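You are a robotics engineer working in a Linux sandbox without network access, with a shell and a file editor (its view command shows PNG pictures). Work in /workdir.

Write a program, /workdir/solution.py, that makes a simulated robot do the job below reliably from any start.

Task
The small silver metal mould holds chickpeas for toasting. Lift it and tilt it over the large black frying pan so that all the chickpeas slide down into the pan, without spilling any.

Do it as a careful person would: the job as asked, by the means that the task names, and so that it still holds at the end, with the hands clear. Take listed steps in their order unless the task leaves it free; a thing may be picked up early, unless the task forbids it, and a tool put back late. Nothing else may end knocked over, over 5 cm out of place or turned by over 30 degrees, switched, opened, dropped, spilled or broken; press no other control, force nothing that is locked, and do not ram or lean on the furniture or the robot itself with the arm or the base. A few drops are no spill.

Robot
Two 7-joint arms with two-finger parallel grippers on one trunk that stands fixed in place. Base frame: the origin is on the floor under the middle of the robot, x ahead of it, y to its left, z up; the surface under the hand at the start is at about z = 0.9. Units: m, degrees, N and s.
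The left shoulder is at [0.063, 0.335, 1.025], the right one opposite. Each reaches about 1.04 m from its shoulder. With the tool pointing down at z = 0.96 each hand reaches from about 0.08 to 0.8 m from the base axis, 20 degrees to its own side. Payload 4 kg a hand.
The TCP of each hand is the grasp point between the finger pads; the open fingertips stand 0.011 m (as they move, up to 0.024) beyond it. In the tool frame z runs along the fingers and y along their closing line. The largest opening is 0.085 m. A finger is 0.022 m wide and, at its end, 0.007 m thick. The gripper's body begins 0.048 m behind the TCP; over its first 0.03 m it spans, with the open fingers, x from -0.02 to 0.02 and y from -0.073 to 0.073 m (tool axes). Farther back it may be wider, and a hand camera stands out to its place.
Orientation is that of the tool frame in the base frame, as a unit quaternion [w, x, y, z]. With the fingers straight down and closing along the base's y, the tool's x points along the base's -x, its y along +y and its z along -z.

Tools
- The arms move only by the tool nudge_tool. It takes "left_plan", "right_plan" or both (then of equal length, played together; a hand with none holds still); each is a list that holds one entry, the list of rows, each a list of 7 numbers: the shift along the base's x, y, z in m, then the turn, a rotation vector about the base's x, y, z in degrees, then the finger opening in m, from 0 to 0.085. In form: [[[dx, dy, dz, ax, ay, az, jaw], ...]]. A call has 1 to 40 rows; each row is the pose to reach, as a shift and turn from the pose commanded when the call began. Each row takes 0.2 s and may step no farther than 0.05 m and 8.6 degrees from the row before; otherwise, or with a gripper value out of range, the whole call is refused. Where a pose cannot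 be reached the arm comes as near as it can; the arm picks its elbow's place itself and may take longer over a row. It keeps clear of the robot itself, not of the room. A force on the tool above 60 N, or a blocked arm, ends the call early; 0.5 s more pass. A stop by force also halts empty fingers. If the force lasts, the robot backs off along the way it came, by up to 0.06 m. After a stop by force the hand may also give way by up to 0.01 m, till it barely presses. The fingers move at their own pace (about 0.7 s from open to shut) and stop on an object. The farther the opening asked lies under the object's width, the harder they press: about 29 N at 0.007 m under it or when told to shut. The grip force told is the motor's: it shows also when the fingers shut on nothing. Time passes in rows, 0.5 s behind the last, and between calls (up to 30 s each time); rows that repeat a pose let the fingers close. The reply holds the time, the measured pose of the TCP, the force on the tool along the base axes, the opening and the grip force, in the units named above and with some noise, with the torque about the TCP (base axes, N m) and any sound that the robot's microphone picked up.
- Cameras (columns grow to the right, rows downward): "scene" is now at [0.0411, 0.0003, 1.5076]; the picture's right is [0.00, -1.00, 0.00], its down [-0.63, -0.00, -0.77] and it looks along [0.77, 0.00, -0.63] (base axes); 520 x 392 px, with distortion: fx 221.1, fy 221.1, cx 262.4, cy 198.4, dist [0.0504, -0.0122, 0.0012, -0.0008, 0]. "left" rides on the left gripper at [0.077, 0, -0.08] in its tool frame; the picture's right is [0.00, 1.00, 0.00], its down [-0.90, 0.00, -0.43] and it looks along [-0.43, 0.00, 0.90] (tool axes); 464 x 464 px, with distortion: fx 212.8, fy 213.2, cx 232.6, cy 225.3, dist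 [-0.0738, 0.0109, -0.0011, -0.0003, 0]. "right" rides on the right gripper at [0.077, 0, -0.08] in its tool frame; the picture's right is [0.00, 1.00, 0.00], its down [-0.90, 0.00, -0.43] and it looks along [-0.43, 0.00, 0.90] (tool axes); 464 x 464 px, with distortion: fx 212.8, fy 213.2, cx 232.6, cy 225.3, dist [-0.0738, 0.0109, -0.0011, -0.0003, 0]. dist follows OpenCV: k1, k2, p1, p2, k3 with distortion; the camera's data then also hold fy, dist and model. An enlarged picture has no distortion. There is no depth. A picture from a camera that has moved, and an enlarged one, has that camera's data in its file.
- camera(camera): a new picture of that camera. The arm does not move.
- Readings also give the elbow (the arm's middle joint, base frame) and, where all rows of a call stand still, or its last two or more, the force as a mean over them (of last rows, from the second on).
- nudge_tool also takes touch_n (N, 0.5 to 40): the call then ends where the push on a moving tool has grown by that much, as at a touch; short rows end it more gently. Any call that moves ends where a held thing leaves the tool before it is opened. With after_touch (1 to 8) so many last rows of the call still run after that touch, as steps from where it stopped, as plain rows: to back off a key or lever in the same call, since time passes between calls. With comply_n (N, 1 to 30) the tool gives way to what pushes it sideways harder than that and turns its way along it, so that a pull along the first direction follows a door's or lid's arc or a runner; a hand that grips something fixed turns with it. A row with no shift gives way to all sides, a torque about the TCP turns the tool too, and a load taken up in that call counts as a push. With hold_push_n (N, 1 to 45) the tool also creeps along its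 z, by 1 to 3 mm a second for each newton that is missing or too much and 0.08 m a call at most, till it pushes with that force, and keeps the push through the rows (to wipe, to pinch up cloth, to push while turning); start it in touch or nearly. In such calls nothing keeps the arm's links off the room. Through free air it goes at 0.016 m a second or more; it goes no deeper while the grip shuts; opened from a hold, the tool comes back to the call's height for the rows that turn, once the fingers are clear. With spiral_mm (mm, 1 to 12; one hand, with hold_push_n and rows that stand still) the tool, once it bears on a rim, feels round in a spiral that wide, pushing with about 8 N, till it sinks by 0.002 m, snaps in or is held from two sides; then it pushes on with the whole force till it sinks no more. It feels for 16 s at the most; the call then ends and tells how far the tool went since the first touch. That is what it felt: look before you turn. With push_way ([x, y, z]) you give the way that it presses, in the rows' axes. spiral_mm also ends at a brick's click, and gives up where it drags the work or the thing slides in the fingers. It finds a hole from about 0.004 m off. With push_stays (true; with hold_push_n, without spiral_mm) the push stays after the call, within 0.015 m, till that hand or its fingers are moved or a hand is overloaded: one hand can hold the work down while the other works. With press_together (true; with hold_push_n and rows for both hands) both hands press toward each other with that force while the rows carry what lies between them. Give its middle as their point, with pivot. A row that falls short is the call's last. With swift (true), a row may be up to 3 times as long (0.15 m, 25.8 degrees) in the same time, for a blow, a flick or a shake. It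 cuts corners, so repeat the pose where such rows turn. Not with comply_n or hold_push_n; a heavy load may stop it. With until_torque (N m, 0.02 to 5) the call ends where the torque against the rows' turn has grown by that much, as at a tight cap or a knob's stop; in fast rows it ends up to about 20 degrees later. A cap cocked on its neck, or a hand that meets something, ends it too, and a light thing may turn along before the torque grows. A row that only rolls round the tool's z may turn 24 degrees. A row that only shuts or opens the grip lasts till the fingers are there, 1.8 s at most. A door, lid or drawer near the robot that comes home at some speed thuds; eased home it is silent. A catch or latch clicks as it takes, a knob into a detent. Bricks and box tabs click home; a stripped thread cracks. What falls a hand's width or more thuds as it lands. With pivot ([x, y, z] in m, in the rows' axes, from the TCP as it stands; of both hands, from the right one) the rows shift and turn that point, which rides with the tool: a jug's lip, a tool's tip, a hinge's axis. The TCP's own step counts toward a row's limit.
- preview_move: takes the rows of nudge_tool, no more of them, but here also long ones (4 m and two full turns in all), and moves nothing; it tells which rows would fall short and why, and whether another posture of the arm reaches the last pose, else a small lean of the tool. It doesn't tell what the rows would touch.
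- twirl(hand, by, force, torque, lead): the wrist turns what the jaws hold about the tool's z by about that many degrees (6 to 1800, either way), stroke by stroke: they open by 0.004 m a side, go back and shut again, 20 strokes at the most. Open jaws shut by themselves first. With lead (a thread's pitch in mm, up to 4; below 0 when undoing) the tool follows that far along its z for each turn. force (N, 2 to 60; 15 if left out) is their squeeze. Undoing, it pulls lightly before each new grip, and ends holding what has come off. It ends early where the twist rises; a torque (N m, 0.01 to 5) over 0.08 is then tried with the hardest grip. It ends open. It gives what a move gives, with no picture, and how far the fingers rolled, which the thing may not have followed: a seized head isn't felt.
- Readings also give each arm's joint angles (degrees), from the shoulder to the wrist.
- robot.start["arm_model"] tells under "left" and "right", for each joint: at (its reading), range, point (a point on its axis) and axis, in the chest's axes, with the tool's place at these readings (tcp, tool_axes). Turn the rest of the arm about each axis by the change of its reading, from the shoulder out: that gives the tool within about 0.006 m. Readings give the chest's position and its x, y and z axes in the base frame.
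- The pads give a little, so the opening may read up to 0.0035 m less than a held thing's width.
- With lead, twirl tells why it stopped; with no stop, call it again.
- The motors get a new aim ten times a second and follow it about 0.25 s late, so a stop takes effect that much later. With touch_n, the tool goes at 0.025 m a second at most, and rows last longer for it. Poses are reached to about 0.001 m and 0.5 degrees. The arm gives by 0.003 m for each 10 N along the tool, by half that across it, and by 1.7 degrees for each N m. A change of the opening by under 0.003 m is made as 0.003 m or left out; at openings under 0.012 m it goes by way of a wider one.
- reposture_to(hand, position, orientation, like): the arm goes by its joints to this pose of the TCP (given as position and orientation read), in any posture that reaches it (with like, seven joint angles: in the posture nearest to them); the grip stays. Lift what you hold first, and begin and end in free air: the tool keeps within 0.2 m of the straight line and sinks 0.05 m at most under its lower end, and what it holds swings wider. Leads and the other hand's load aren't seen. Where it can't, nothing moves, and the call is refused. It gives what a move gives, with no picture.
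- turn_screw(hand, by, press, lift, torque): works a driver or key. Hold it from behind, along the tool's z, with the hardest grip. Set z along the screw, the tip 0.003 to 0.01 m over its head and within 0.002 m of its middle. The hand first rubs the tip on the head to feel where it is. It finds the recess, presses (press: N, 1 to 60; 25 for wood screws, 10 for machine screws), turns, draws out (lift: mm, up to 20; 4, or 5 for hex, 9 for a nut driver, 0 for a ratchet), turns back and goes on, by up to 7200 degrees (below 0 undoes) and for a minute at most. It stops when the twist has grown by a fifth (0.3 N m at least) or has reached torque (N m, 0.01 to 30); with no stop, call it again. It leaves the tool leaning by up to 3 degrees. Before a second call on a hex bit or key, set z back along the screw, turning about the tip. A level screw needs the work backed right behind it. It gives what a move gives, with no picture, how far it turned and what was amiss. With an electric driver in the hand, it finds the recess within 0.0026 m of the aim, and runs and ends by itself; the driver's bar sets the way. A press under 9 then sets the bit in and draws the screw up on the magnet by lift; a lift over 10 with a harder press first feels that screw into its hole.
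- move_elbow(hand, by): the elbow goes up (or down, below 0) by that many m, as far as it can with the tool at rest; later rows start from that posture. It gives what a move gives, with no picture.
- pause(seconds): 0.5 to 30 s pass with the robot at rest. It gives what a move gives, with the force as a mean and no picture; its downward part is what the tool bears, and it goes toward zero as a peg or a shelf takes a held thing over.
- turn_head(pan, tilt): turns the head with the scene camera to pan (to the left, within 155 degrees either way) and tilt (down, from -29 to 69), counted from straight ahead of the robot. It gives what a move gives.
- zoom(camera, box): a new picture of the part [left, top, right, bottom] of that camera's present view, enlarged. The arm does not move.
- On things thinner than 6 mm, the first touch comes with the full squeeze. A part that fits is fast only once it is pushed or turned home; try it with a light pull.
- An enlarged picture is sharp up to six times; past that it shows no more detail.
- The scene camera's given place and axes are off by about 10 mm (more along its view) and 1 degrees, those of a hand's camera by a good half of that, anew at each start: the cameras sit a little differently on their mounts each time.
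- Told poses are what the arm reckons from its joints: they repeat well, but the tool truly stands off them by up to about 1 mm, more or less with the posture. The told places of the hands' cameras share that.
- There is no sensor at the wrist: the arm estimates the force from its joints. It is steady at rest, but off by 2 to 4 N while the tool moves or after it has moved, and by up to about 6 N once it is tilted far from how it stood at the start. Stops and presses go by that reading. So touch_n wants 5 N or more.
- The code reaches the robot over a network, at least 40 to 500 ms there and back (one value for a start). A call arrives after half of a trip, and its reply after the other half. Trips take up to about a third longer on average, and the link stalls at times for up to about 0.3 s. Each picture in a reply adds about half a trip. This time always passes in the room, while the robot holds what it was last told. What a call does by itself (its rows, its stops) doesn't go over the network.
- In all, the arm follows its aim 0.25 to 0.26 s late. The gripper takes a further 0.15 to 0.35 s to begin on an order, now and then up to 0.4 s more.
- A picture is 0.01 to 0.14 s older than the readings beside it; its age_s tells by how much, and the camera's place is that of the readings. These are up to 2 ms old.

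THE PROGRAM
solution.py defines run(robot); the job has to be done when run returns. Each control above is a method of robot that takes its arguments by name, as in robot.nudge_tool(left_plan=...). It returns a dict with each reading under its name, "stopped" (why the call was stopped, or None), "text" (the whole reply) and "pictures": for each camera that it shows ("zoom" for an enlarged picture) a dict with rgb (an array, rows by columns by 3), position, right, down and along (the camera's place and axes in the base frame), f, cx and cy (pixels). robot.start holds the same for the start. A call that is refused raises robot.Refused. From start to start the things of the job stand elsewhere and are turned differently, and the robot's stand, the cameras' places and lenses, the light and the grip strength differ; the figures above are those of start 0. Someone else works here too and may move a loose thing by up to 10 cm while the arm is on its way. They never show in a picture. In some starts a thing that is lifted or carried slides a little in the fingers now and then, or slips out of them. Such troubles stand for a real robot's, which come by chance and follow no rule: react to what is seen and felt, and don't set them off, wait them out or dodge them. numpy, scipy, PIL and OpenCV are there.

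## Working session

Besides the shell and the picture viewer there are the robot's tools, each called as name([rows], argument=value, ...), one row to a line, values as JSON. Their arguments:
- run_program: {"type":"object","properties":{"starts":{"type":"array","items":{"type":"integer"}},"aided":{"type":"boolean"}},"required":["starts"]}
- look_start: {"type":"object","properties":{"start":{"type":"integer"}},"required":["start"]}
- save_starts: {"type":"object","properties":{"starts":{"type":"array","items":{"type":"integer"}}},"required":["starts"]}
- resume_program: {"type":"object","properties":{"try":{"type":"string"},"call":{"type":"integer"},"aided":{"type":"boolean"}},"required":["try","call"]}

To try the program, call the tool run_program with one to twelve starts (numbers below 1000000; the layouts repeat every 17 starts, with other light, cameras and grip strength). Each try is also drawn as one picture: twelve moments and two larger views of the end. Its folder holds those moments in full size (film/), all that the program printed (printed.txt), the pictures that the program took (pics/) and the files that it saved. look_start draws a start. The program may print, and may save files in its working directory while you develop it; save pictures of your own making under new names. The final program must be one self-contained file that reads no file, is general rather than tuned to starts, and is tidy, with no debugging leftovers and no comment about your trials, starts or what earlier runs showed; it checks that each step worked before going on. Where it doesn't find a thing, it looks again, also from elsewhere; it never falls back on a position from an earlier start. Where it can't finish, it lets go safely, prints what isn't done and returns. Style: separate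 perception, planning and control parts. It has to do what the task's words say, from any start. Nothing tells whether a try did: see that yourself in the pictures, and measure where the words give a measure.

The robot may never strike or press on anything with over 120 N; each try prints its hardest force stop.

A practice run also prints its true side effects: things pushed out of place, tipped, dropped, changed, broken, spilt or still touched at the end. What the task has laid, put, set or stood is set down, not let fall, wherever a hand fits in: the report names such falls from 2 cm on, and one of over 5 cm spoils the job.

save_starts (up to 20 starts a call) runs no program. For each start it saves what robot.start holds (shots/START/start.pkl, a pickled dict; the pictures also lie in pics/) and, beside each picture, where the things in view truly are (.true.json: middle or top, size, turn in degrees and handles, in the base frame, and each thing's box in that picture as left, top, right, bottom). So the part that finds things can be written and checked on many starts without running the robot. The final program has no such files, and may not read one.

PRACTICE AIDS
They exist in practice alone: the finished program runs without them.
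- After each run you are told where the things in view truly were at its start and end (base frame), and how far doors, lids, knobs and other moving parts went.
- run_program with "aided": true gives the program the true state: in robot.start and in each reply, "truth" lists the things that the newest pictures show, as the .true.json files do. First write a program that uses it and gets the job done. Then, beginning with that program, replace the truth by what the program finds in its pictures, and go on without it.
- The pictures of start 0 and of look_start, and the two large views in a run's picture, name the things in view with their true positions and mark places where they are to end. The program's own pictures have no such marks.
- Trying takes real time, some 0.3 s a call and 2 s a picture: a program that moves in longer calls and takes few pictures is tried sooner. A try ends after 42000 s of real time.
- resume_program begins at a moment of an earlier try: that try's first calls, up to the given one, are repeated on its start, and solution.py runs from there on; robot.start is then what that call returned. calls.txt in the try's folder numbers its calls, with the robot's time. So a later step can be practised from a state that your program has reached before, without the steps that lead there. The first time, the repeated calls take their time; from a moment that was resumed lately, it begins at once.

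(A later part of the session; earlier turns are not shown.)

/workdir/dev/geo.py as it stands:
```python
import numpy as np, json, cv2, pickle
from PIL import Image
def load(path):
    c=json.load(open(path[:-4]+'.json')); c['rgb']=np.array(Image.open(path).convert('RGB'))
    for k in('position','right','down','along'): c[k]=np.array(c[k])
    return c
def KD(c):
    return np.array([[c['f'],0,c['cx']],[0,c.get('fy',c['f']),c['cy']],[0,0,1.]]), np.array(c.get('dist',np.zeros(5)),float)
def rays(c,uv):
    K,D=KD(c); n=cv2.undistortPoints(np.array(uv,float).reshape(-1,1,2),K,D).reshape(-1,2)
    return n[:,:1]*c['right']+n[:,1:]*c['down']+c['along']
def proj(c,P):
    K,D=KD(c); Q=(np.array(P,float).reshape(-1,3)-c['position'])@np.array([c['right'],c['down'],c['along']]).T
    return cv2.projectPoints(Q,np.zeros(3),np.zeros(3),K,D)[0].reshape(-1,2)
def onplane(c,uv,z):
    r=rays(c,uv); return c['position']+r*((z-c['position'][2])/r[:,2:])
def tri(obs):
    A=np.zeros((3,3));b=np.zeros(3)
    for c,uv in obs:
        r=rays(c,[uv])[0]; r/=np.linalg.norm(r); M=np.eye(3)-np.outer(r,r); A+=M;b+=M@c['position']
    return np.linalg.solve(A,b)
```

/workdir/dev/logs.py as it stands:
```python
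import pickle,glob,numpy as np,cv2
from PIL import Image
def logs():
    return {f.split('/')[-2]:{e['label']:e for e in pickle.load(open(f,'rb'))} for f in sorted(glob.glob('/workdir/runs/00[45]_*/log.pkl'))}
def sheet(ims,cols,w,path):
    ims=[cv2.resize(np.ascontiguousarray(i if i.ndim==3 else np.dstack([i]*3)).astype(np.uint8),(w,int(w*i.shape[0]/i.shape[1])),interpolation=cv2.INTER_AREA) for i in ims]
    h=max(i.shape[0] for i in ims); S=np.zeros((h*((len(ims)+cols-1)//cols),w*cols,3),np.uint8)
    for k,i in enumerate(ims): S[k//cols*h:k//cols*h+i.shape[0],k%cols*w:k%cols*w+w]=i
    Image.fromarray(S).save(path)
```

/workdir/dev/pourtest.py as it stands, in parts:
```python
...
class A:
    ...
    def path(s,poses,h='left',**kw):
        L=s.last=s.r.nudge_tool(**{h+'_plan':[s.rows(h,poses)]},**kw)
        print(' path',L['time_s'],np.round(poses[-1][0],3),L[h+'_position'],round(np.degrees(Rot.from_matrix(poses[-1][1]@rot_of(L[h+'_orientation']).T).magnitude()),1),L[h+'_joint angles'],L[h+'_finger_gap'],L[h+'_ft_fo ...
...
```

run_program(starts=[41,42,43,44,45,46,47,48,49,50,51,52])

```text
start 41: the program ran to its end; ended at 151 s after 81 calls; force stops 0; side effects: none; picture: runs/032_start41/film.png
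truly, at the start (base frame, m): flan mould middle [0.692, 0.176, 0.924], turned 137.0 degrees; large frying pan middle [0.787, -0.283, 0.951], turned -98.0 degrees; dishwasher power button middle [0.338, 0.513, 0.783], slid to -0.0 (shut 0.0, open 0.002); dishwasher eco button middle [0.338, 0.469, 0.783], slid to -0.0 (shut 0.0, open 0.002); dishwasher auto button middle [0.338, 0.437, 0.783], slid to -0.0 (shut 0.0, open 0.002); oven function knob middle [0.362, -0.223, 0.8], turned to 0.0 degrees (shut 0.0, open 180.0)
truly, at the end (base frame, m): flan mould middle [0.686, 0.181, 0.924], turned 136.0 degrees; large frying pan middle [0.787, -0.283, 0.951], turned -98.0 degrees; sponge middle [0.41, -0.75, 0.916]; saucepan middle [0.551, -0.402, 0.967], turned 75.0 degrees; tongs arm middle [0.826, 0.439, 0.996], turned to 0.2 degrees (shut 0.0, open 18.0); dishwasher quick button middle [0.338, 0.373, 0.783], slid to -0.0 (shut 0.0, open 0.002); dishwasher intensive button middle [0.338, 0.405, 0.783], slid to -0.0 (shut 0.0, open 0.002); kitchen tongs middle [0.854, 0.432, 1.02], turned 167.0 degrees; dishwasher auto button middle [0.338, 0.437, 0.783], slid to -0.0 (shut 0.0, open 0.002); dishwasher eco button middle [0.338, 0.469, 0.783], slid to -0.0 (shut 0.0, open 0.002); nylon scraper middle [0.841, 0.509, 1.011], turned 73.0 degrees; dishwasher delay button middle [0.338, 0.176, 0.783], slid to -0.0 (shut 0.0, open 0.002); front right ring knob middle [0.362, -0.58, 0.8], turned to 0.0 degrees (shut 0.0, open 240.0); dishwasher power button middle [0.338, 0.513, 0.783], slid to -0.0 (shut 0.0, open 0.002); microwave door middle [0.528, -0.934, 1.051], turned to 0.0 degrees (shut 0.0, open 100.0); wooden fork middle [0.852, 0.526, 1.029], turned 88.0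 degrees
truly, parts that move: dishwasher power button slides from 0 (shut) to 2 (open) mm: -0 at the start, -0 to -0 on the way, -0 at the end; dishwasher eco button slides from 0 (shut) to 2 (open) mm: -0 at the start, -0 to -0 on the way, -0 at the end; dishwasher auto button slides from 0 (shut) to 2 (open) mm: -0 at the start, -0 to -0 on the way, -0 at the end; oven function knob turns from 0 (shut) to 180 (open) degrees: 0 at the start, 0 to 0 on the way, 0 at the end; front right ring knob turns from 0 (shut) to 240 (open) degrees: 0 at the start, 0 to 0 on the way, 0 at the end; microwave door turns from 0 (shut) to 100 (open) degrees: 0 at the start, 0 to 0 on the way, 0 at the end; back right ring knob turns from 0 (shut) to 240 (open) degrees: 0 at the start, 0 to 0 on the way, 0 at the end; tongs arm turns from 0 (shut) to 18 (open) degrees: 0.2 at the start, 0.2 to 0.2 on the way, 0.2 at the end
Setback: the mould has slipped out of the fingers.
The mould is empty and the chickpeas lie in the pan.

start 42: the program ran to its end; ended at 103 s after 55 calls; force stops 0; side effects: none; picture: runs/032_start42/film.png
truly, at the start (base frame, m): flan mould middle [0.33, 0.142, 0.924], turned -46.0 degrees; large frying pan middle [0.737, -0.233, 0.951], turned -98.0 degrees; saucepan middle [0.501, -0.352, 0.967], turned 75.0 degrees; oven function knob middle [0.312, -0.173, 0.8], turned to 0.0 degrees (shut 0.0, open 180.0); oven temperature knob middle [0.312, -0.243, 0.8], turned to 0.0 degrees (shut 0.0, open 275.0); dishwasher half load button middle [0.288, 0.189, 0.783], slid to -0.0 (shut 0.0, open 0.002); dishwasher delay button middle [0.288, 0.226, 0.783], slid to -0.0 (shut 0.0, open 0.002); dishwasher start button middle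 [0.288, 0.091, 0.783], slid to -0.0 (shut 0.0, open 0.002); hood visor middle [0.657, -0.271, 1.495], slid to 0.0 (shut 0.0, open 0.15); front left ring knob middle [0.312, -0.323, 0.8], turned to 0.0 degrees (shut 0.0, open 240.0)
truly, at the end (base frame, m): flan mould middle [0.333, 0.144, 0.924], turned -58.0 degrees; large frying pan middle [0.737, -0.233, 0.951], turned -98.0 degrees; sponge middle [0.36, -0.7, 0.916]; saucepan middle [0.501, -0.352, 0.967], turned 75.0 degrees; tongs arm middle [0.776, 0.489, 0.996], turned to 0.2 degrees (shut 0.0, open 18.0); kitchen tongs middle [0.804, 0.482, 1.02], turned 167.0 degrees; microwave door middle [0.478, -0.884, 1.051], turned to 0.0 degrees (shut 0.0, open 100.0); nylon serving spoon middle [0.84, 0.507, 1.044], turned -53.0 degrees; nylon scraper middle [0.791, 0.559, 1.011], turned 73.0 degrees; front right ring knob middle [0.312, -0.53, 0.8], turned to 0.0 degrees (shut 0.0, open 240.0); wooden fork middle [0.802, 0.576, 1.029], turned 88.0 degrees; salt jar middle [0.838, 0.417, 0.959], turned -90.0 degrees; back right ring knob middle [0.312, -0.461, 0.8], turned to 0.0 degrees (shut 0.0, open 240.0); dishwasher quick button middle [0.288, 0.423, 0.783], slid to -0.0 (shut 0.0, open 0.002); hood light button middle [0.6, -0.471, 1.506], slid to -0.0 (shut 0.0, open 0.002); dishwasher delay button middle [0.288, 0.226, 0.783], slid to -0.0 (shut 0.0, open 0.002)
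truly, parts that move: oven function knob turns from 0 (shut) to 180 (open) degrees: 0 at the start, 0 to 0 on the way, 0 at the end; oven temperature knob turns from 0 (shut) to 275 (open) degrees: 0 at the start, 0 to 0 on the way, 0 at the end; dishwasher half load button slides from 0 (shut) to 2 (open) mm: -0 at the start, -0 to -0 on the way, -0 at the end; dishwasher delay button slides from 0 (shut) to 2 (open) mm: -0 at the start, -0 to -0 on the way, -0 at the end; dishwasher start button slides from 0 (shut) to 2 (open) mm: -0 at the start, -0 to -0 on the way, -0 at the end; hood visor slides from 0 (shut) to 150 (open) mm: 0 at the start, 0 to 0 on the way, 0 at the end; front left ring knob turns from 0 (shut) to 240 (open) degrees: 0 at the start, 0 to 0 on the way, 0 at the end; microwave door turns from 0 (shut) to 100 (open) degrees: 0 at the start, 0 to 0 on the way, 0 at the end
The mould is empty and the chickpeas lie in the pan.

start 43: the program ran to its end; ended at 111 s after 54 calls; force stops 0; side effects: none; picture: runs/032_start43/film.png
truly, at the start (base frame, m): flan mould middle [0.396, 0.364, 0.924], turned -136.0 degrees; large frying pan middle [0.787, -0.233, 0.951], turned -98.0 degrees; oven function knob middle [0.362, -0.173, 0.8], turned to 0.0 degrees (shut 0.0, open 180.0); saucepan middle [0.551, -0.352, 0.967], turned 75.0 degrees; dishwasher delay button middle [0.338, 0.226, 0.783], slid to -0.0 (shut 0.0, open 0.002); oven temperature knob middle [0.362, -0.243, 0.8], turned to 0.0 degrees (shut 0.0, open 275.0); dishwasher half load button middle [0.338, 0.189, 0.783], slid to -0.0 (shut 0.0, open 0.002); dishwasher quick button middle [0.338, 0.423, 0.783], slid to -0.0 (shut 0.0, open 0.002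)
truly, at the end (base frame, m): flan mould middle [0.395, 0.364, 0.924], turned -132.0 degrees; large frying pan middle [0.787, -0.233, 0.951], turned -98.0 degrees; sponge middle [0.41, -0.7, 0.916]; microwave door middle [0.528, -0.884, 1.051], turned to 0.0 degrees (shut 0.0, open 100.0); saucepan middle [0.551, -0.352, 0.967], turned 75.0 degrees; dishwasher quick button middle [0.338, 0.423, 0.783], slid to -0.0 (shut 0.0, open 0.002); tongs arm middle [0.826, 0.489, 0.996], turned to 0.2 degrees (shut 0.0, open 18.0); dishwasher delay button middle [0.338, 0.226, 0.783], slid to -0.0 (shut 0.0, open 0.002); dishwasher intensive button middle [0.338, 0.455, 0.783], slid to -0.0 (shut 0.0, open 0.002); front right ring knob middle [0.362, -0.53, 0.8], turned to 0.0 degrees (shut 0.0, open 240.0); dishwasher half load button middle [0.338, 0.189, 0.783], slid to -0.0 (shut 0.0, open 0.002); kitchen tongs middle [0.854, 0.482, 1.02], turned 167.0 degrees; dishwasher auto button middle [0.338, 0.487, 0.783], slid to -0.0 (shut 0.0, open 0.002); back right ring knob middle [0.362, -0.461, 0.8], turned to 0.0 degrees (shut 0.0, open 240.0); dishwasher eco button middle [0.338, 0.519, 0.783], slid to -0.0 (shut 0.0, open 0.002); nylon scraper middle [0.841, 0.559, 1.011], turned 73.0 degrees
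truly, parts that move: oven function knob turns from 0 (shut) to 180 (open) degrees: 0 at the start, 0 to 0 on the way, 0 at the end; dishwasher delay button slides from 0 (shut) to 2 (open) mm: -0 at the start, -0 to -0 on the way, -0 at the end; oven temperature knob turns from 0 (shut) to 275 (open) degrees: 0 at the start, 0 to 0 on the way, 0 at the end; dishwasher half load button slides from 0 (shut) to 2 (open) mm: -0 at the start, -0 to -0 on the way, -0 at the end; dishwasher quick button slides from 0 (shut) to 2 (open) mm: -0 at the start, -0 to -0 on the way, -0 at the end; microwave door turns from 0 (shut) to 100 (open) degrees: 0 at the start, 0 to 0 on the way, 0 at the end; front right ring knob turns from 0 (shut) to 240 (open) degrees: 0 at the start, 0 to 0 on the way, 0 at the end; back right ring knob turns from 0 (shut) to 240 (open) degrees: 0 at the start, 0 to 0 on the way, 0 at the end
The mould is empty and the chickpeas lie in the pan.

start 44: the program ran to its end; ended at 114 s after 60 calls; force stops 0; side effects: none; picture: runs/032_start44/film.png
truly, at the start (base frame, m): flan mould middle [0.756, 0.235, 0.924], turned -147.0 degrees; large frying pan middle [0.837, -0.283, 0.951], turned -98.0 degrees; oven function knob middle [0.412, -0.223, 0.8], turned to 0.0 degrees (shut 0.0, open 180.0); dishwasher power button middle [0.388, 0.513, 0.783], slid to -0.0 (shut 0.0, open 0.002); dishwasher eco button middle [0.388, 0.469, 0.783], slid to -0.0 (shut 0.0, open 0.002); oven temperature knob middle [0.412, -0.293, 0.8], turned to 0.0 degrees (shut 0.0, open 275.0)
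truly, at the end (base frame, m): flan mould middle [0.755, 0.235, 0.924], turned -158.0 degrees; large frying pan middle [0.837, -0.283, 0.951], turned -98.0 degrees; sponge middle [0.46, -0.75, 0.916]; dishwasher quick button middle [0.388, 0.373, 0.783], slid to -0.0 (shut 0.0, open 0.002); dishwasher intensive button middle [0.388, 0.405, 0.783], slid to -0.0 (shut 0.0, open 0.002); dishwasher auto button middle [0.388, 0.437, 0.783], slid to -0.0 (shut 0.0, open 0.002); saucepan middle [0.601, -0.402, 0.967], turned 75.0 degrees; dishwasher eco button middle [0.388, 0.469, 0.783], slid to -0.0 (shut 0.0, open 0.002); front right ring knob middle [0.412, -0.58, 0.8], turned to 0.0 degrees (shut 0.0, open 240.0); dishwasher power button middle [0.388, 0.513, 0.783], slid to -0.0 (shut 0.0, open 0.002); back right ring knob middle [0.412, -0.511, 0.8], turned to 0.0 degrees (shut 0.0, open 240.0); dishwasher half load button middle [0.388, 0.139, 0.783], slid to -0.0 (shut 0.0, open 0.002); tongs arm middle [0.876, 0.439, 0.996], turned to 0.2 degrees (shut 0.0, open 18.0); back left ring knob middle [0.412, -0.442, 0.8], turned to 0.0 degrees (shut 0.0, open 240.0)
truly, parts that move: oven function knob turns from 0 (shut) to 180 (open) degrees: 0 at the start, 0 to 0 on the way, 0 at the end; dishwasher power button slides from 0 (shut) to 2 (open) mm: -0 at the start, -0 to -0 on the way, -0 at the end; dishwasher eco button slides from 0 (shut) to 2 (open) mm: -0 at the start, -0 to -0 on the way, -0 at the end; oven temperature knob turns from 0 (shut) to 275 (open) degrees: 0 at the start, 0 to 0 on the way, 0 at the end; front right ring knob turns from 0 (shut) to 240 (open) degrees: 0 at the start, 0 to 0 on the way, 0 at the end; back right ring knob turns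 from 0 (shut) to 240 (open) degrees: 0 at the start, 0 to 0 on the way, 0 at the end; back left ring knob turns from 0 (shut) to 240 (open) degrees: 0 at the start, 0 to 0 on the way, 0 at the end; dishwasher quick button slides from 0 (shut) to 2 (open) mm: -0 at the start, -0 to -0 on the way, -0 at the end
The mould is empty and the chickpeas lie in the pan.

start 45: the program ran to its end; ended at 100 s after 57 calls; force stops 0; side effects: none; picture: runs/032_start45/film.png
truly, at the start (base frame, m): flan mould middle [0.61, 0.135, 0.924], turned 4.0 degrees; large frying pan middle [0.787, -0.283, 0.951], turned -98.0 degrees; dishwasher half load button middle [0.338, 0.139, 0.783], slid to -0.0 (shut 0.0, open 0.002); dishwasher start button middle [0.338, 0.041, 0.783], slid to -0.0 (shut 0.0, open 0.002); dishwasher delay button middle [0.338, 0.176, 0.783], slid to -0.0 (shut 0.0, open 0.002); saucepan middle [0.551, -0.402, 0.967], turned 75.0 degrees; oven function knob middle [0.362, -0.223, 0.8], turned to 0.0 degrees (shut 0.0, open 180.0); oven temperature knob middle [0.362, -0.293, 0.8], turned to 0.0 degrees (shut 0.0, open 275.0)
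truly, at the end (base frame, m): flan mould middle [0.612, 0.135, 0.924], turned 10.0 degrees; large frying pan middle [0.787, -0.283, 0.951], turned -98.0 degrees; tongs arm middle [0.826, 0.439, 0.996], turned to 0.2 degrees (shut 0.0, open 18.0); sponge middle [0.41, -0.75, 0.916]; saucepan middle [0.551, -0.402, 0.967], turned 75.0 degrees; dishwasher quick button middle [0.338, 0.373, 0.783], slid to -0.0 (shut 0.0, open 0.002); kitchen tongs middle [0.854, 0.432, 1.02], turned 167.0 degrees; dishwasher auto button middle [0.338, 0.437, 0.783], slid to -0.0 (shut 0.0, open 0.002); dishwasher eco button middle [0.338, 0.469, 0.783], slid to -0.0 (shut 0.0, open 0.002); nylon scraper middle [0.841, 0.509, 1.011], turned 73.0 degrees; dishwasher delay button middle [0.338, 0.176, 0.783], slid to -0.0 (shut 0.0, open 0.002); wooden fork middle [0.852, 0.526, 1.029], turned 88.0 degrees; dishwasher power button middle [0.338, 0.513, 0.783], slid to -0.0 (shut 0.0, open 0.002); back right ring knob middle [0.362, -0.511, 0.8], turned to 0.0 degrees (shut 0.0, open 240.0); front right ring knob middle [0.362, -0.58, 0.8], turned to 0.0 degrees (shut 0.0, open 240.0); nylon serving spoon middle [0.89, 0.457, 1.044], turned -53.0 degrees
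truly, parts that move: dishwasher half load button slides from 0 (shut) to 2 (open) mm: -0 at the start, -0 to -0 on the way, -0 at the end; dishwasher start button slides from 0 (shut) to 2 (open) mm: -0 at the start, -0 to -0 on the way, -0 at the end; dishwasher delay button slides from 0 (shut) to 2 (open) mm: -0 at the start, -0 to -0 on the way, -0 at the end; oven function knob turns from 0 (shut) to 180 (open) degrees: 0 at the start, 0 to 0 on the way, 0 at the end; oven temperature knob turns from 0 (shut) to 275 (open) degrees: 0 at the start, 0 to 0 on the way, 0 at the end; back right ring knob turns from 0 (shut) to 240 (open) degrees: 0 at the start, 0 to 0 on the way, 0 at the end; front right ring knob turns from 0 (shut) to 240 (open) degrees: 0 at the start, 0 to 0 on the way, 0 at the end; back left ring knob turns from 0 (shut) to 240 (open) degrees: 0 at the start, 0 to 0 on the way, 0 at the end
The mould is empty and the chickpeas lie in the pan.

start 46: the program ran to its end; ended at 107 s after 62 calls; force stops 0; side effects: none; picture: runs/032_start46/film.png
truly, at the start (base frame, m): flan mould middle [0.366, 0.209, 0.924], turned 148.0 degrees; large frying pan middle [0.787, -0.283, 0.951], turned -98.0 degrees; oven function knob middle [0.362, -0.223, 0.8], turned to 0.0 degrees (shut 0.0, open 180.0); dishwasher half load button middle [0.338, 0.139, 0.783], slid to -0.0 (shut 0.0, open 0.002); dishwasher delay button middle [0.338, 0.176, 0.783], slid to -0.0 (shut 0.0, open 0.002); oven temperature knob middle [0.362, -0.293, 0.8], turned to 0.0 degrees (shut 0.0, open 275.0); saucepan middle [0.551, -0.402, 0.967], turned 75.0 degrees; dishwasher start button middle [0.338, 0.041, 0.783], slid to -0.0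 (shut 0.0, open 0.002)
truly, at the end (base frame, m): flan mould middle [0.365, 0.211, 0.924], turned 138.0 degrees; large frying pan middle [0.787, -0.283, 0.951], turned -98.0 degrees; sponge middle [0.41, -0.75, 0.916]; saucepan middle [0.551, -0.402, 0.967], turned 75.0 degrees; tongs arm middle [0.826, 0.439, 0.996], turned to 0.2 degrees (shut 0.0, open 18.0); dishwasher quick button middle [0.338, 0.373, 0.783], slid to -0.0 (shut 0.0, open 0.002); dishwasher intensive button middle [0.338, 0.405, 0.783], slid to -0.0 (shut 0.0, open 0.002); kitchen tongs middle [0.854, 0.432, 1.02], turned 167.0 degrees; dishwasher auto button middle [0.338, 0.437, 0.783], slid to -0.0 (shut 0.0, open 0.002); front right ring knob middle [0.362, -0.58, 0.8], turned to 0.0 degrees (shut 0.0, open 240.0); back right ring knob middle [0.362, -0.511, 0.8], turned to 0.0 degrees (shut 0.0, open 240.0); nylon scraper middle [0.841, 0.509, 1.011], turned 73.0 degrees; dishwasher delay button middle [0.338, 0.176, 0.783], slid to -0.0 (shut 0.0, open 0.002); back left ring knob middle [0.362, -0.442, 0.8], turned to 0.0 degrees (shut 0.0, open 240.0); wooden fork middle [0.852, 0.526, 1.029], turned 88.0 degrees; dishwasher power button middle [0.338, 0.513, 0.783], slid to -0.0 (shut 0.0, open 0.002)
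truly, parts that move: oven function knob turns from 0 (shut) to 180 (open) degrees: 0 at the start, 0 to 0 on the way, 0 at the end; dishwasher half load button slides from 0 (shut) to 2 (open) mm: -0 at the start, -0 to -0 on the way, -0 at the end; dishwasher delay button slides from 0 (shut) to 2 (open) mm: -0 at the start, -0 to -0 on the way, -0 at the end; oven temperature knob turns from 0 (shut) to 275 (open) degrees: 0 at the start, 0 to 0 on the way, 0 at the end; dishwasher start button slides from 0 (shut) to 2 (open) mm: -0 at the start, -0 to -0 on the way, -0 at the end; front right ring knob turns from 0 (shut) to 240 (open) degrees: 0 at the start, 0 to 0 on the way, 0 at the end; back right ring knob turns from 0 (shut) to 240 (open) degrees: 0 at the start, 0 to 0 on the way, 0 at the end; back left ring knob turns from 0 (shut) to 240 (open) degrees: 0 at the start, 0 to 0 on the way, 0 at the end
The mould is empty and the chickpeas lie in the pan.

start 47: the program ran to its end; ended at 122 s after 61 calls; force stops 0; side effects: none; picture: runs/032_start47/film.png
truly, at the start (base frame, m): flan mould middle [0.362, 0.253, 0.924], turned 85.0 degrees; large frying pan middle [0.787, -0.333, 0.951], turned -98.0 degrees; dishwasher delay button middle [0.338, 0.126, 0.783], slid to -0.0 (shut 0.0, open 0.002); dishwasher half load button middle [0.338, 0.089, 0.783], slid to -0.0 (shut 0.0, open 0.002); oven function knob middle [0.362, -0.273, 0.8], turned to 0.0 degrees (shut 0.0, open 180.0); dishwasher start button middle [0.338, -0.009, 0.783], slid to -0.0 (shut 0.0, open 0.002)
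truly, at the end (base frame, m): flan mould middle [0.36, 0.252, 0.924], turned 85.0 degrees; large frying pan middle [0.787, -0.333, 0.951], turned -98.0 degrees; saucepan middle [0.551, -0.452, 0.967], turned 75.0 degrees; sponge middle [0.41, -0.8, 0.916]; tongs arm middle [0.826, 0.389, 0.996], turned to 0.2 degrees (shut 0.0, open 18.0); kitchen tongs middle [0.854, 0.382, 1.02], turned 167.0 degrees; dishwasher quick button middle [0.338, 0.323, 0.783], slid to -0.0 (shut 0.0, open 0.002); dishwasher intensive button middle [0.338, 0.355, 0.783], slid to -0.0 (shut 0.0, open 0.002); dishwasher auto button middle [0.338, 0.387, 0.783], slid to -0.0 (shut 0.0, open 0.002); nylon scraper middle [0.841, 0.459, 1.011], turned 73.0 degrees; dishwasher eco button middle [0.338, 0.419, 0.783], slid to -0.0 (shut 0.0, open 0.002); back right ring knob middle [0.362, -0.561, 0.8], turned to 0.0 degrees (shut 0.0, open 240.0); front right ring knob middle [0.362, -0.63, 0.8], turned to 0.0 degrees (shut 0.0, open 240.0); wooden fork middle [0.852, 0.476, 1.029], turned 88.0 degrees; dishwasher power button middle [0.338, 0.463, 0.783], slid to -0.0 (shut 0.0, open 0.002); back left ring knob middle [0.362, -0.492, 0.8], turned to 0.0 degrees (shut 0.0, open 240.0)
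truly, parts that move: dishwasher delay button slides from 0 (shut) to 2 (open) mm: -0 at the start, -0 to -0 on the way, -0 at the end; dishwasher half load button slides from 0 (shut) to 2 (open) mm: -0 at the start, -0 to -0 on the way, -0 at the end; oven function knob turns from 0 (shut) to 180 (open) degrees: 0 at the start, 0 to 0 on the way, 0 at the end; dishwasher start button slides from 0 (shut) to 2 (open) mm: -0 at the start, -0 to -0 on the way, -0 at the end; back right ring knob turns from 0 (shut) to 240 (open) degrees: 0 at the start, 0 to 0 on the way, 0 at the end; front right ring knob turns from 0 (shut) to 240 (open) degrees: 0 at the start, 0 to 0 on the way, 0 at the end; back left ring knob turns from 0 (shut) to 240 (open) degrees: 0 at the start, 0 to 0 on the way, 0 at the end; front left ring knob turns from 0 (shut) to 240 (open) degrees: 0 at the start, 0 to 0 on the way, 0 at the end
Setback: the pan is not where it was expected.
The mould is empty and the chickpeas lie in the pan.

start 48: the program ran to its end; ended at 118 s after 54 calls; force stops 0; side effects: none; picture: runs/032_start48/film.png
truly, at the start (base frame, m): flan mould middle [0.646, 0.161, 0.924], turned -115.0 degrees; large frying pan middle [0.837, -0.333, 0.951], turned -98.0 degrees; dishwasher delay button middle [0.388, 0.126, 0.783], slid to -0.0 (shut 0.0, open 0.002); dishwasher half load button middle [0.388, 0.089, 0.783], slid to -0.0 (shut 0.0, open 0.002); dishwasher start button middle [0.388, -0.009, 0.783], slid to -0.0 (shut 0.0, open 0.002)
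truly, at the end (base frame, m): flan mould middle [0.646, 0.16, 0.924], turned -108.0 degrees; large frying pan middle [0.837, -0.333, 0.951], turned -98.0 degrees; dishwasher auto button middle [0.388, 0.387, 0.783], slid to -0.0 (shut 0.0, open 0.002); dishwasher power button middle [0.388, 0.463, 0.783], slid to -0.0 (shut 0.0, open 0.002); saucepan middle [0.601, -0.452, 0.967], turned 75.0 degrees; tongs arm middle [0.876, 0.389, 0.996], turned to 0.2 degrees (shut 0.0, open 18.0); sponge middle [0.46, -0.8, 0.916]; kitchen tongs middle [0.904, 0.382, 1.02], turned 167.0 degrees
truly, parts that move: dishwasher delay button slides from 0 (shut) to 2 (open) mm: -0 at the start, -0 to -0 on the way, -0 at the end; dishwasher half load button slides from 0 (shut) to 2 (open) mm: -0 at the start, -0 to -0 on the way, -0 at the end; dishwasher start button slides from 0 (shut) to 2 (open) mm: -0 at the start, -0 to -0 on the way, -0 at the end; dishwasher power button slides from 0 (shut) to 2 (open) mm: -0 at the start, -0 to -0 on the way, -0 at the end; dishwasher quick button slides from 0 (shut) to 2 (open) mm: -0 at the start, -0 to -0 on the way, -0 at the end; dishwasher intensive button slides from 0 (shut) to 2 (open) mm: -0 at the start, -0 to -0 on the way, -0 at the end; dishwasher auto button slides from 0 (shut) to 2 (open) mm: -0 at the start, -0 to -0 on the way, -0 at the end; dishwasher eco button slides from 0 (shut) to 2 (open) mm: -0 at the start, -0 to -0 on the way, -0 at the end
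The mould is empty and the chickpeas lie in the pan.

start 49: the program ran to its end; ended at 141 s after 66 calls; force stops 0; side effects: none; picture: runs/032_start49/film.png
truly, at the start (base frame, m): flan mould middle [0.689, 0.301, 0.924], turned -13.0 degrees; large frying pan middle [0.787, -0.283, 0.951], turned -98.0 degrees; oven function knob middle [0.362, -0.223, 0.8], turned to 0.0 degrees (shut 0.0, open 180.0); dishwasher power button middle [0.338, 0.513, 0.783], slid to -0.0 (shut 0.0, open 0.002); oven temperature knob middle [0.362, -0.293, 0.8], turned to 0.0 degrees (shut 0.0, open 275.0); saucepan middle [0.551, -0.402, 0.967], turned 75.0 degrees; dishwasher eco button middle [0.338, 0.469, 0.783], slid to -0.0 (shut 0.0, open 0.002)
truly, at the end (base frame, m): flan mould middle [0.689, 0.302, 0.924], turned -35.0 degrees; large frying pan middle [0.787, -0.283, 0.951], turned -98.0 degrees; sponge middle [0.41, -0.75, 0.916]; saucepan middle [0.551, -0.402, 0.967], turned 75.0 degrees; tongs arm middle [0.826, 0.439, 0.996], turned to 0.2 degrees (shut 0.0, open 18.0); dishwasher quick button middle [0.338, 0.373, 0.783], slid to -0.0 (shut 0.0, open 0.002); dishwasher intensive button middle [0.338, 0.405, 0.783], slid to -0.0 (shut 0.0, open 0.002); kitchen tongs middle [0.854, 0.432, 1.02], turned 167.0 degrees; front right ring knob middle [0.362, -0.58, 0.8], turned to 0.0 degrees (shut 0.0, open 240.0); dishwasher auto button middle [0.338, 0.437, 0.783], slid to -0.0 (shut 0.0, open 0.002); back right ring knob middle [0.362, -0.511, 0.8], turned to 0.0 degrees (shut 0.0, open 240.0); dishwasher eco button middle [0.338, 0.469, 0.783], slid to -0.0 (shut 0.0, open 0.002); nylon scraper middle [0.841, 0.509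, 1.011], turned 73.0 degrees; dishwasher delay button middle [0.338, 0.176, 0.783], slid to -0.0 (shut 0.0, open 0.002); back left ring knob middle [0.362, -0.442, 0.8], turned to 0.0 degrees (shut 0.0, open 240.0); dishwasher power button middle [0.338, 0.513, 0.783], slid to -0.0 (shut 0.0, open 0.002)
truly, parts that move: oven function knob turns from 0 (shut) to 180 (open) degrees: 0 at the start, 0 to 0 on the way, 0 at the end; dishwasher power button slides from 0 (shut) to 2 (open) mm: -0 at the start, -0 to -0 on the way, -0 at the end; oven temperature knob turns from 0 (shut) to 275 (open) degrees: 0 at the start, 0 to 0 on the way, 0 at the end; dishwasher eco button slides from 0 (shut) to 2 (open) mm: -0 at the start, -0 to -0 on the way, -0 at the end; front right ring knob turns from 0 (shut) to 240 (open) degrees: 0 at the start, 0 to 0 on the way, 0 at the end; back right ring knob turns from 0 (shut) to 240 (open) degrees: 0 at the start, 0 to 0 on the way, 0 at the end; back left ring knob turns from 0 (shut) to 240 (open) degrees: 0 at the start, 0 to 0 on the way, 0 at the end; microwave door turns from 0 (shut) to 100 (open) degrees: 0 at the start, 0 to 0 on the way, 0 at the end
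The mould is empty and the chickpeas lie in the pan.

start 50: the program ran to its end; ended at 93 s after 54 calls; force stops 0; side effects: none; picture: runs/032_start50/film.png
truly, at the start (base frame, m): flan mould middle [0.659, 0.317, 0.924], turned -168.0 degrees; large frying pan middle [0.837, -0.283, 0.951], turned -98.0 degrees; oven function knob middle [0.412, -0.223, 0.8], turned to 0.0 degrees (shut 0.0, open 180.0); dishwasher power button middle [0.388, 0.513, 0.783], slid to -0.0 (shut 0.0, open 0.002); dishwasher start button middle [0.388, 0.041, 0.783], slid to -0.0 (shut 0.0, open 0.002)
truly, at the end (base frame, m): flan mould middle [0.66, 0.315, 0.924], turned -154.0 degrees; large frying pan middle [0.837, -0.283, 0.951], turned -98.0 degrees; sponge middle [0.46, -0.75, 0.916]; dishwasher quick button middle [0.388, 0.373, 0.783], slid to -0.0 (shut 0.0, open 0.002); dishwasher intensive button middle [0.388, 0.405, 0.783], slid to -0.0 (shut 0.0, open 0.002); dishwasher auto button middle [0.388, 0.437, 0.783], slid to -0.0 (shut 0.0, open 0.002); saucepan middle [0.601, -0.402, 0.967], turned 75.0 degrees; dishwasher eco button middle [0.388, 0.469, 0.783], slid to -0.0 (shut 0.0, open 0.002); dishwasher delay button middle [0.388, 0.176, 0.783], slid to -0.0 (shut 0.0, open 0.002); front right ring knob middle [0.412, -0.58, 0.8], turned to 0.0 degrees (shut 0.0, open 240.0); dishwasher power button middle [0.388, 0.513, 0.783], slid to -0.0 (shut 0.0, open 0.002); back right ring knob middle [0.412, -0.511, 0.8], turned to 0.0 degrees (shut 0.0, open 240.0); dishwasher half load button middle [0.388, 0.139, 0.783], slid to -0.0 (shut 0.0, open 0.002); microwave door middle [0.578, -0.934, 1.051], turned to 0.0 degrees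 (shut 0.0, open 100.0); tongs arm middle [0.876, 0.439, 0.996], turned to 0.2 degrees (shut 0.0, open 18.0); back left ring knob middle [0.412, -0.442, 0.8], turned to 0.0 degrees (shut 0.0, open 240.0)
truly, parts that move: oven function knob turns from 0 (shut) to 180 (open) degrees: 0 at the start, 0 to 0 on the way, 0 at the end; dishwasher power button slides from 0 (shut) to 2 (open) mm: -0 at the start, -0 to -0 on the way, -0 at the end; dishwasher start button slides from 0 (shut) to 2 (open) mm: -0 at the start, -0 to -0 on the way, -0 at the end; front right ring knob turns from 0 (shut) to 240 (open) degrees: 0 at the start, 0 to 0 on the way, 0 at the end; back right ring knob turns from 0 (shut) to 240 (open) degrees: 0 at the start, 0 to 0 on the way, 0 at the end; microwave door turns from 0 (shut) to 100 (open) degrees: 0 at the start, 0 to 0 on the way, 0 at the end; back left ring knob turns from 0 (shut) to 240 (open) degrees: 0 at the start, 0 to 0 on the way, 0 at the end; dishwasher eco button slides from 0 (shut) to 2 (open) mm: -0 at the start, -0 to -0 on the way, -0 at the end
The mould is empty and the chickpeas lie in the pan.

start 51: the program ran to its end; ended at 105 s after 54 calls; force stops 0; side effects: none; picture: runs/032_start51/film.png
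truly, at the start (base frame, m): flan mould middle [0.452, 0.338, 0.924], turned -121.0 degrees; large frying pan middle [0.837, -0.283, 0.951], turned -98.0 degrees; oven function knob middle [0.412, -0.223, 0.8], turned to 0.0 degrees (shut 0.0, open 180.0); oven temperature knob middle [0.412, -0.293, 0.8], turned to 0.0 degrees (shut 0.0, open 275.0)
truly, at the end (base frame, m): flan mould middle [0.452, 0.338, 0.924], turned -126.0 degrees; large frying pan middle [0.837, -0.283, 0.951], turned -98.0 degrees; sponge middle [0.46, -0.75, 0.916]; dishwasher quick button middle [0.388, 0.373, 0.783], slid to -0.0 (shut 0.0, open 0.002); dishwasher intensive button middle [0.388, 0.405, 0.783], slid to -0.0 (shut 0.0, open 0.002); dishwasher auto button middle [0.388, 0.437, 0.783], slid to -0.0 (shut 0.0, open 0.002); saucepan middle [0.601, -0.402, 0.967], turned 75.0 degrees; dishwasher eco button middle [0.388, 0.469, 0.783], slid to -0.0 (shut 0.0, open 0.002); dishwasher delay button middle [0.388, 0.176, 0.783], slid to -0.0 (shut 0.0, open 0.002); front right ring knob middle [0.412, -0.58, 0.8], turned to 0.0 degrees (shut 0.0, open 240.0); dishwasher power button middle [0.388, 0.513, 0.783], slid to -0.0 (shut 0.0, open 0.002); back right ring knob middle [0.412, -0.511, 0.8], turned to 0.0 degrees (shut 0.0, open 240.0); dishwasher half load button middle [0.388, 0.139, 0.783], slid to -0.0 (shut 0.0, open 0.002); tongs arm middle [0.876, 0.439, 0.996], turned to 0.2 degrees (shut 0.0, open 18.0); back left ring knob middle [0.412, -0.442, 0.8], turned to 0.0 degrees (shut 0.0, open 240.0)
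truly, parts that move: oven function knob turns from 0 (shut) to 180 (open) degrees: 0 at the start, 0 to 0 on the way, 0 at the end; oven temperature knob turns from 0 (shut) to 275 (open) degrees: 0 at the start, 0 to 0 on the way, 0 at the end; front right ring knob turns from 0 (shut) to 240 (open) degrees: 0 at the start, 0 to 0 on the way, 0 at the end; back right ring knob turns from 0 (shut) to 240 (open) degrees: 0 at the start, 0 to 0 on the way, 0 at the end; back left ring knob turns from 0 (shut) to 240 (open) degrees: 0 at the start, 0 to 0 on the way, 0 at the end; dishwasher quick button slides from 0 (shut) to 2 (open) mm: -0 at the start, -0 to -0 on the way, -0 at the end; dishwasher intensive button slides from 0 (shut) to 2 (open) mm: -0 at the start, -0 to -0 on the way, -0 at the end; dishwasher auto button slides from 0 (shut) to 2 (open) mm: -0 at the start, -0 to -0 on the way, -0 at the end
The mould is empty and the chickpeas lie in the pan.

start 52: the program ran to its end; ended at 107 s after 57 calls; force stops 0; side effects: none; picture: runs/032_start52/film.png
truly, at the start (base frame, m): flan mould middle [0.481, 0.423, 0.924], turned 116.0 degrees; large frying pan middle [0.787, -0.233, 0.951], turned -98.0 degrees; oven function knob middle [0.362, -0.173, 0.8], turned to 0.0 degrees (shut 0.0, open 180.0); dishwasher delay button middle [0.338, 0.226, 0.783], slid to -0.0 (shut 0.0, open 0.002); dishwasher half load button middle [0.338, 0.189, 0.783], slid to -0.0 (shut 0.0, open 0.002); dishwasher quick button middle [0.338, 0.423, 0.783], slid to -0.0 (shut 0.0, open 0.002); oven temperature knob middle [0.362, -0.243, 0.8], turned to 0.0 degrees (shut 0.0, open 275.0); saucepan middle [0.551, -0.352, 0.967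], turned 75.0 degrees
truly, at the end (base frame, m): flan mould middle [0.482, 0.424, 0.924], turned 130.0 degrees; large frying pan middle [0.787, -0.233, 0.951], turned -98.0 degrees; sponge middle [0.41, -0.7, 0.916]; microwave door middle [0.528, -0.884, 1.051], turned to 0.0 degrees (shut 0.0, open 100.0); saucepan middle [0.551, -0.352, 0.967], turned 75.0 degrees; tongs arm middle [0.826, 0.489, 0.996], turned to 0.2 degrees (shut 0.0, open 18.0); dishwasher quick button middle [0.338, 0.423, 0.783], slid to -0.0 (shut 0.0, open 0.002); dishwasher delay button middle [0.338, 0.226, 0.783], slid to -0.0 (shut 0.0, open 0.002); front right ring knob middle [0.362, -0.53, 0.8], turned to 0.0 degrees (shut 0.0, open 240.0); dishwasher intensive button middle [0.338, 0.455, 0.783], slid to -0.0 (shut 0.0, open 0.002); kitchen tongs middle [0.854, 0.482, 1.02], turned 167.0 degrees; dishwasher half load button middle [0.338, 0.189, 0.783], slid to -0.0 (shut 0.0, open 0.002); dishwasher auto button middle [0.338, 0.487, 0.783], slid to -0.0 (shut 0.0, open 0.002); back right ring knob middle [0.362, -0.461, 0.8], turned to 0.0 degrees (shut 0.0, open 240.0); dishwasher eco button middle [0.338, 0.519, 0.783], slid to -0.0 (shut 0.0, open 0.002); nylon scraper middle [0.841, 0.559, 1.011], turned 73.0 degrees
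truly, parts that move: oven function knob turns from 0 (shut) to 180 (open) degrees: 0 at the start, 0 to 0 on the way, 0 at the end; dishwasher delay button slides from 0 (shut) to 2 (open) mm: -0 at the start, -0 to -0 on the way, -0 at the end; dishwasher half load button slides from 0 (shut) to 2 (open) mm: -0 at the start, -0 to -0 on the way, -0 at the end; dishwasher quick button slides from 0 (shut) to 2 (open) mm: -0 at the start, -0 to -0 on the way, -0 at the end; oven temperature knob turns from 0 (shut) to 275 (open) degrees: 0 at the start, 0 to 0 on the way, 0 at the end; microwave door turns from 0 (shut) to 100 (open) degrees: 0 at the start, 0 to 0 on the way, 0 at the end; front right ring knob turns from 0 (shut) to 240 (open) degrees: 0 at the start, 0 to 0 on the way, 0 at the end; back right ring knob turns from 0 (shut) to 240 (open) degrees: 0 at the start, 0 to 0 on the way, 0 at the end
The mould is empty and the chickpeas lie in the pan.
```

```bash
cd /workdir/dev && python spread.py ../runs/032_start*; cat ../runs/032_start41/calls.txt | cut -c1-150 | sed -n '25,82p'
```

```text
25 48.8 s camera
26 52.0 s nudge_tool
27 52.1 s camera
28 54.7 s nudge_tool
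29 54.9 s camera
30 56.0 s nudge_tool
31 58.2 s nudge_tool
32 59.5 s nudge_tool
33 61.8 s nudge_tool
34 61.9 s camera
35 62.4 s zoom
36 65.2 s nudge_tool
37 69.5 s nudge_tool
38 69.7 s camera
39 70.1 s zoom
40 74.1 s nudge_tool
41 77.0 s nudge_tool
42 81.4 s nudge_tool
43 85.5 s nudge_tool
44 86.8 s nudge_tool
45 87.8 s nudge_tool
46 89.9 s nudge_tool
47 92.0 s nudge_tool
48 98.9 s reposture_to
49 102.8 s nudge_tool
50 103.0 s camera
51 105.8 s reposture_to
52 108.9 s nudge_tool
53 109.1 s camera
54 112.5 s nudge_tool
55 112.6 s camera
56 116.9 s nudge_tool
57 117.1 s camera
58 120.3 s nudge_tool
59 120.5 s camera
60 123.6 s nudge_tool
61 123.7 s camera
62 126.3 s nudge_tool
63 126.5 s camera
64 127.6 s nudge_tool
65 129.4 s nudge_tool
66 130.7 s nudge_tool
67 133.0 s nudge_tool
68 135.4 s nudge_tool
69 137.1 s nudge_tool
70 138.4 s nudge_tool
71 139.7 s nudge_tool
72 141.4 s nudge_tool
73 143.4 s nudge_tool
74 144.3 s nudge_tool
75 144.4 s camera
76 145.8 s nudge_tool
77 146.9 s nudge_tool
78 148.2 s nudge_tool
79 150.4 s nudge_tool
80 150.6 s camera
81 151.0 s zoom
```

View /tmp/a.png

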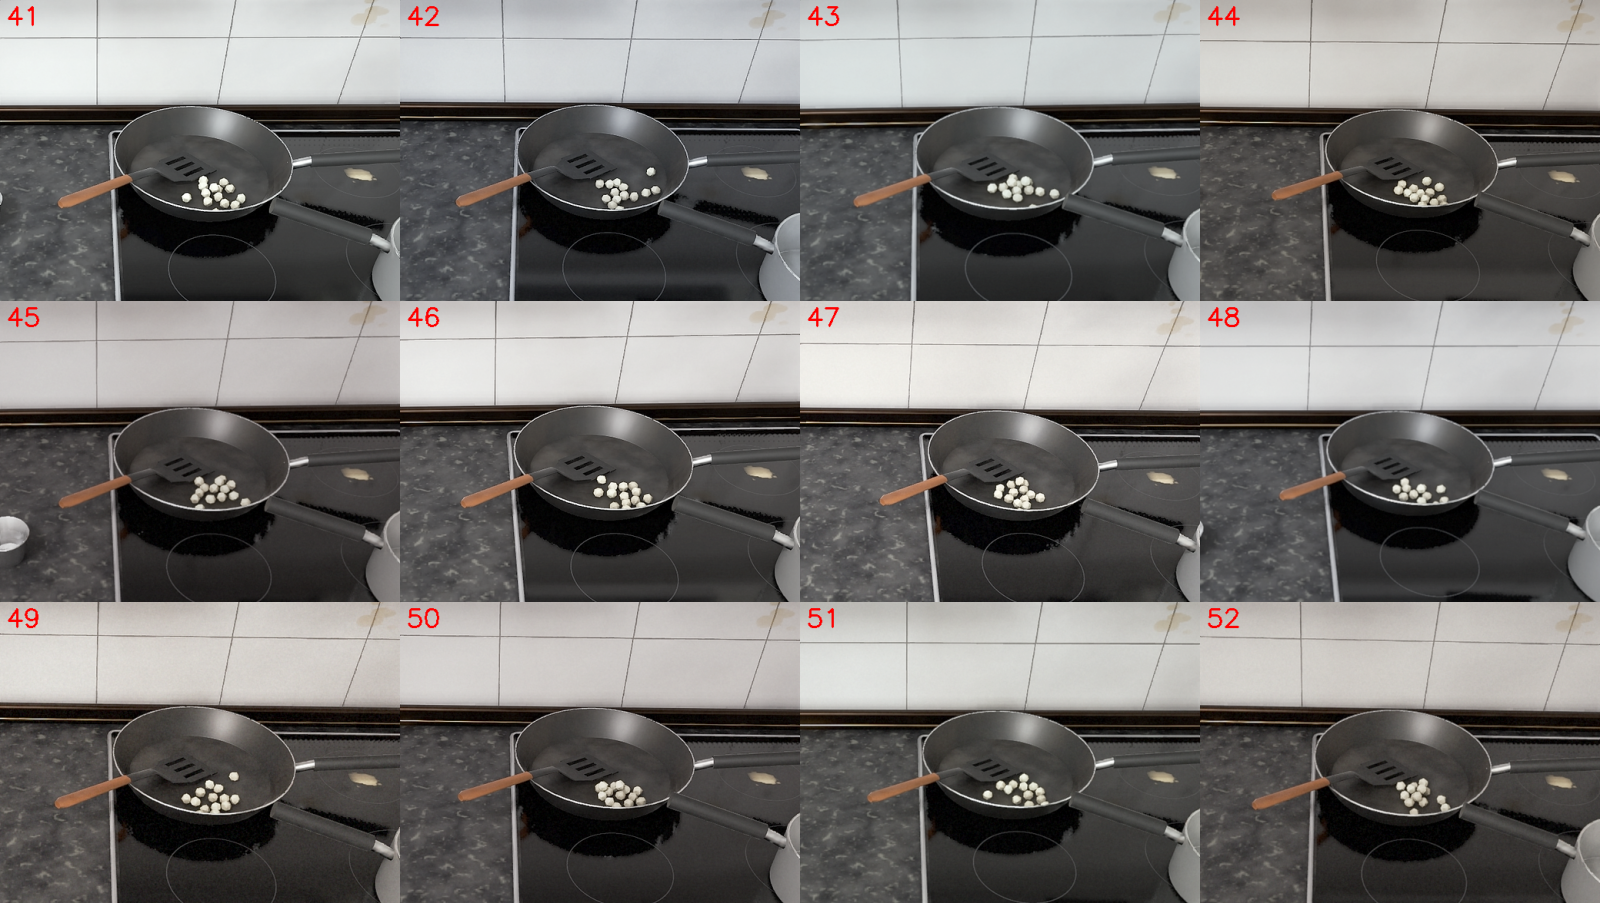

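```bash
cd /workdir/dev && cat > lastlook.py <<'E'
import sys,glob,cv2,numpy as np
sys.path.insert(0,'/workdir/dev'); sys.dont_write_bytecode=True
from logs import sheet
from PIL import Image
ims=[]
for d in sorted(sys.argv[1:],key=lambda d:(d.split('_start')[0],int(d.split('_start')[1]))):
    f=sorted(glob.glob(d+'/pics/*_left.png'))[-1]
    im=np.array(Image.open(f).convert('RGB'))[150:400,107:357].copy()
    cv2.putText(im,d.split('start')[-1],(8,32),0,1.0,(255,0,0),2); ims.append(im)
sheet(ims,6,250,'/tmp/b.png')
E
python lastlook.py ../runs/032_start*; ls ../runs/032_start47/pics | grep png | tr '\n' ' '
```

```text
000_left.png 000_right.png 000_scene.png 005_scene.png 006_scene.png 007_zoom.png 008_scene.png 009_zoom.png 012_scene.png 013_zoom.png 017_left.png 019_left.png 020_scene.png 021_zoom.png 025_left.png 028_left.png 030_left.png 033_left.png 035_left.png 041_scene.png 042_zoom.png 046_scene.png 047_zoom.png 049_scene.png 050_zoom.png 054_scene.png 055_zoom.png 067_left.png 073_scene.png 074_zoom.png 
```

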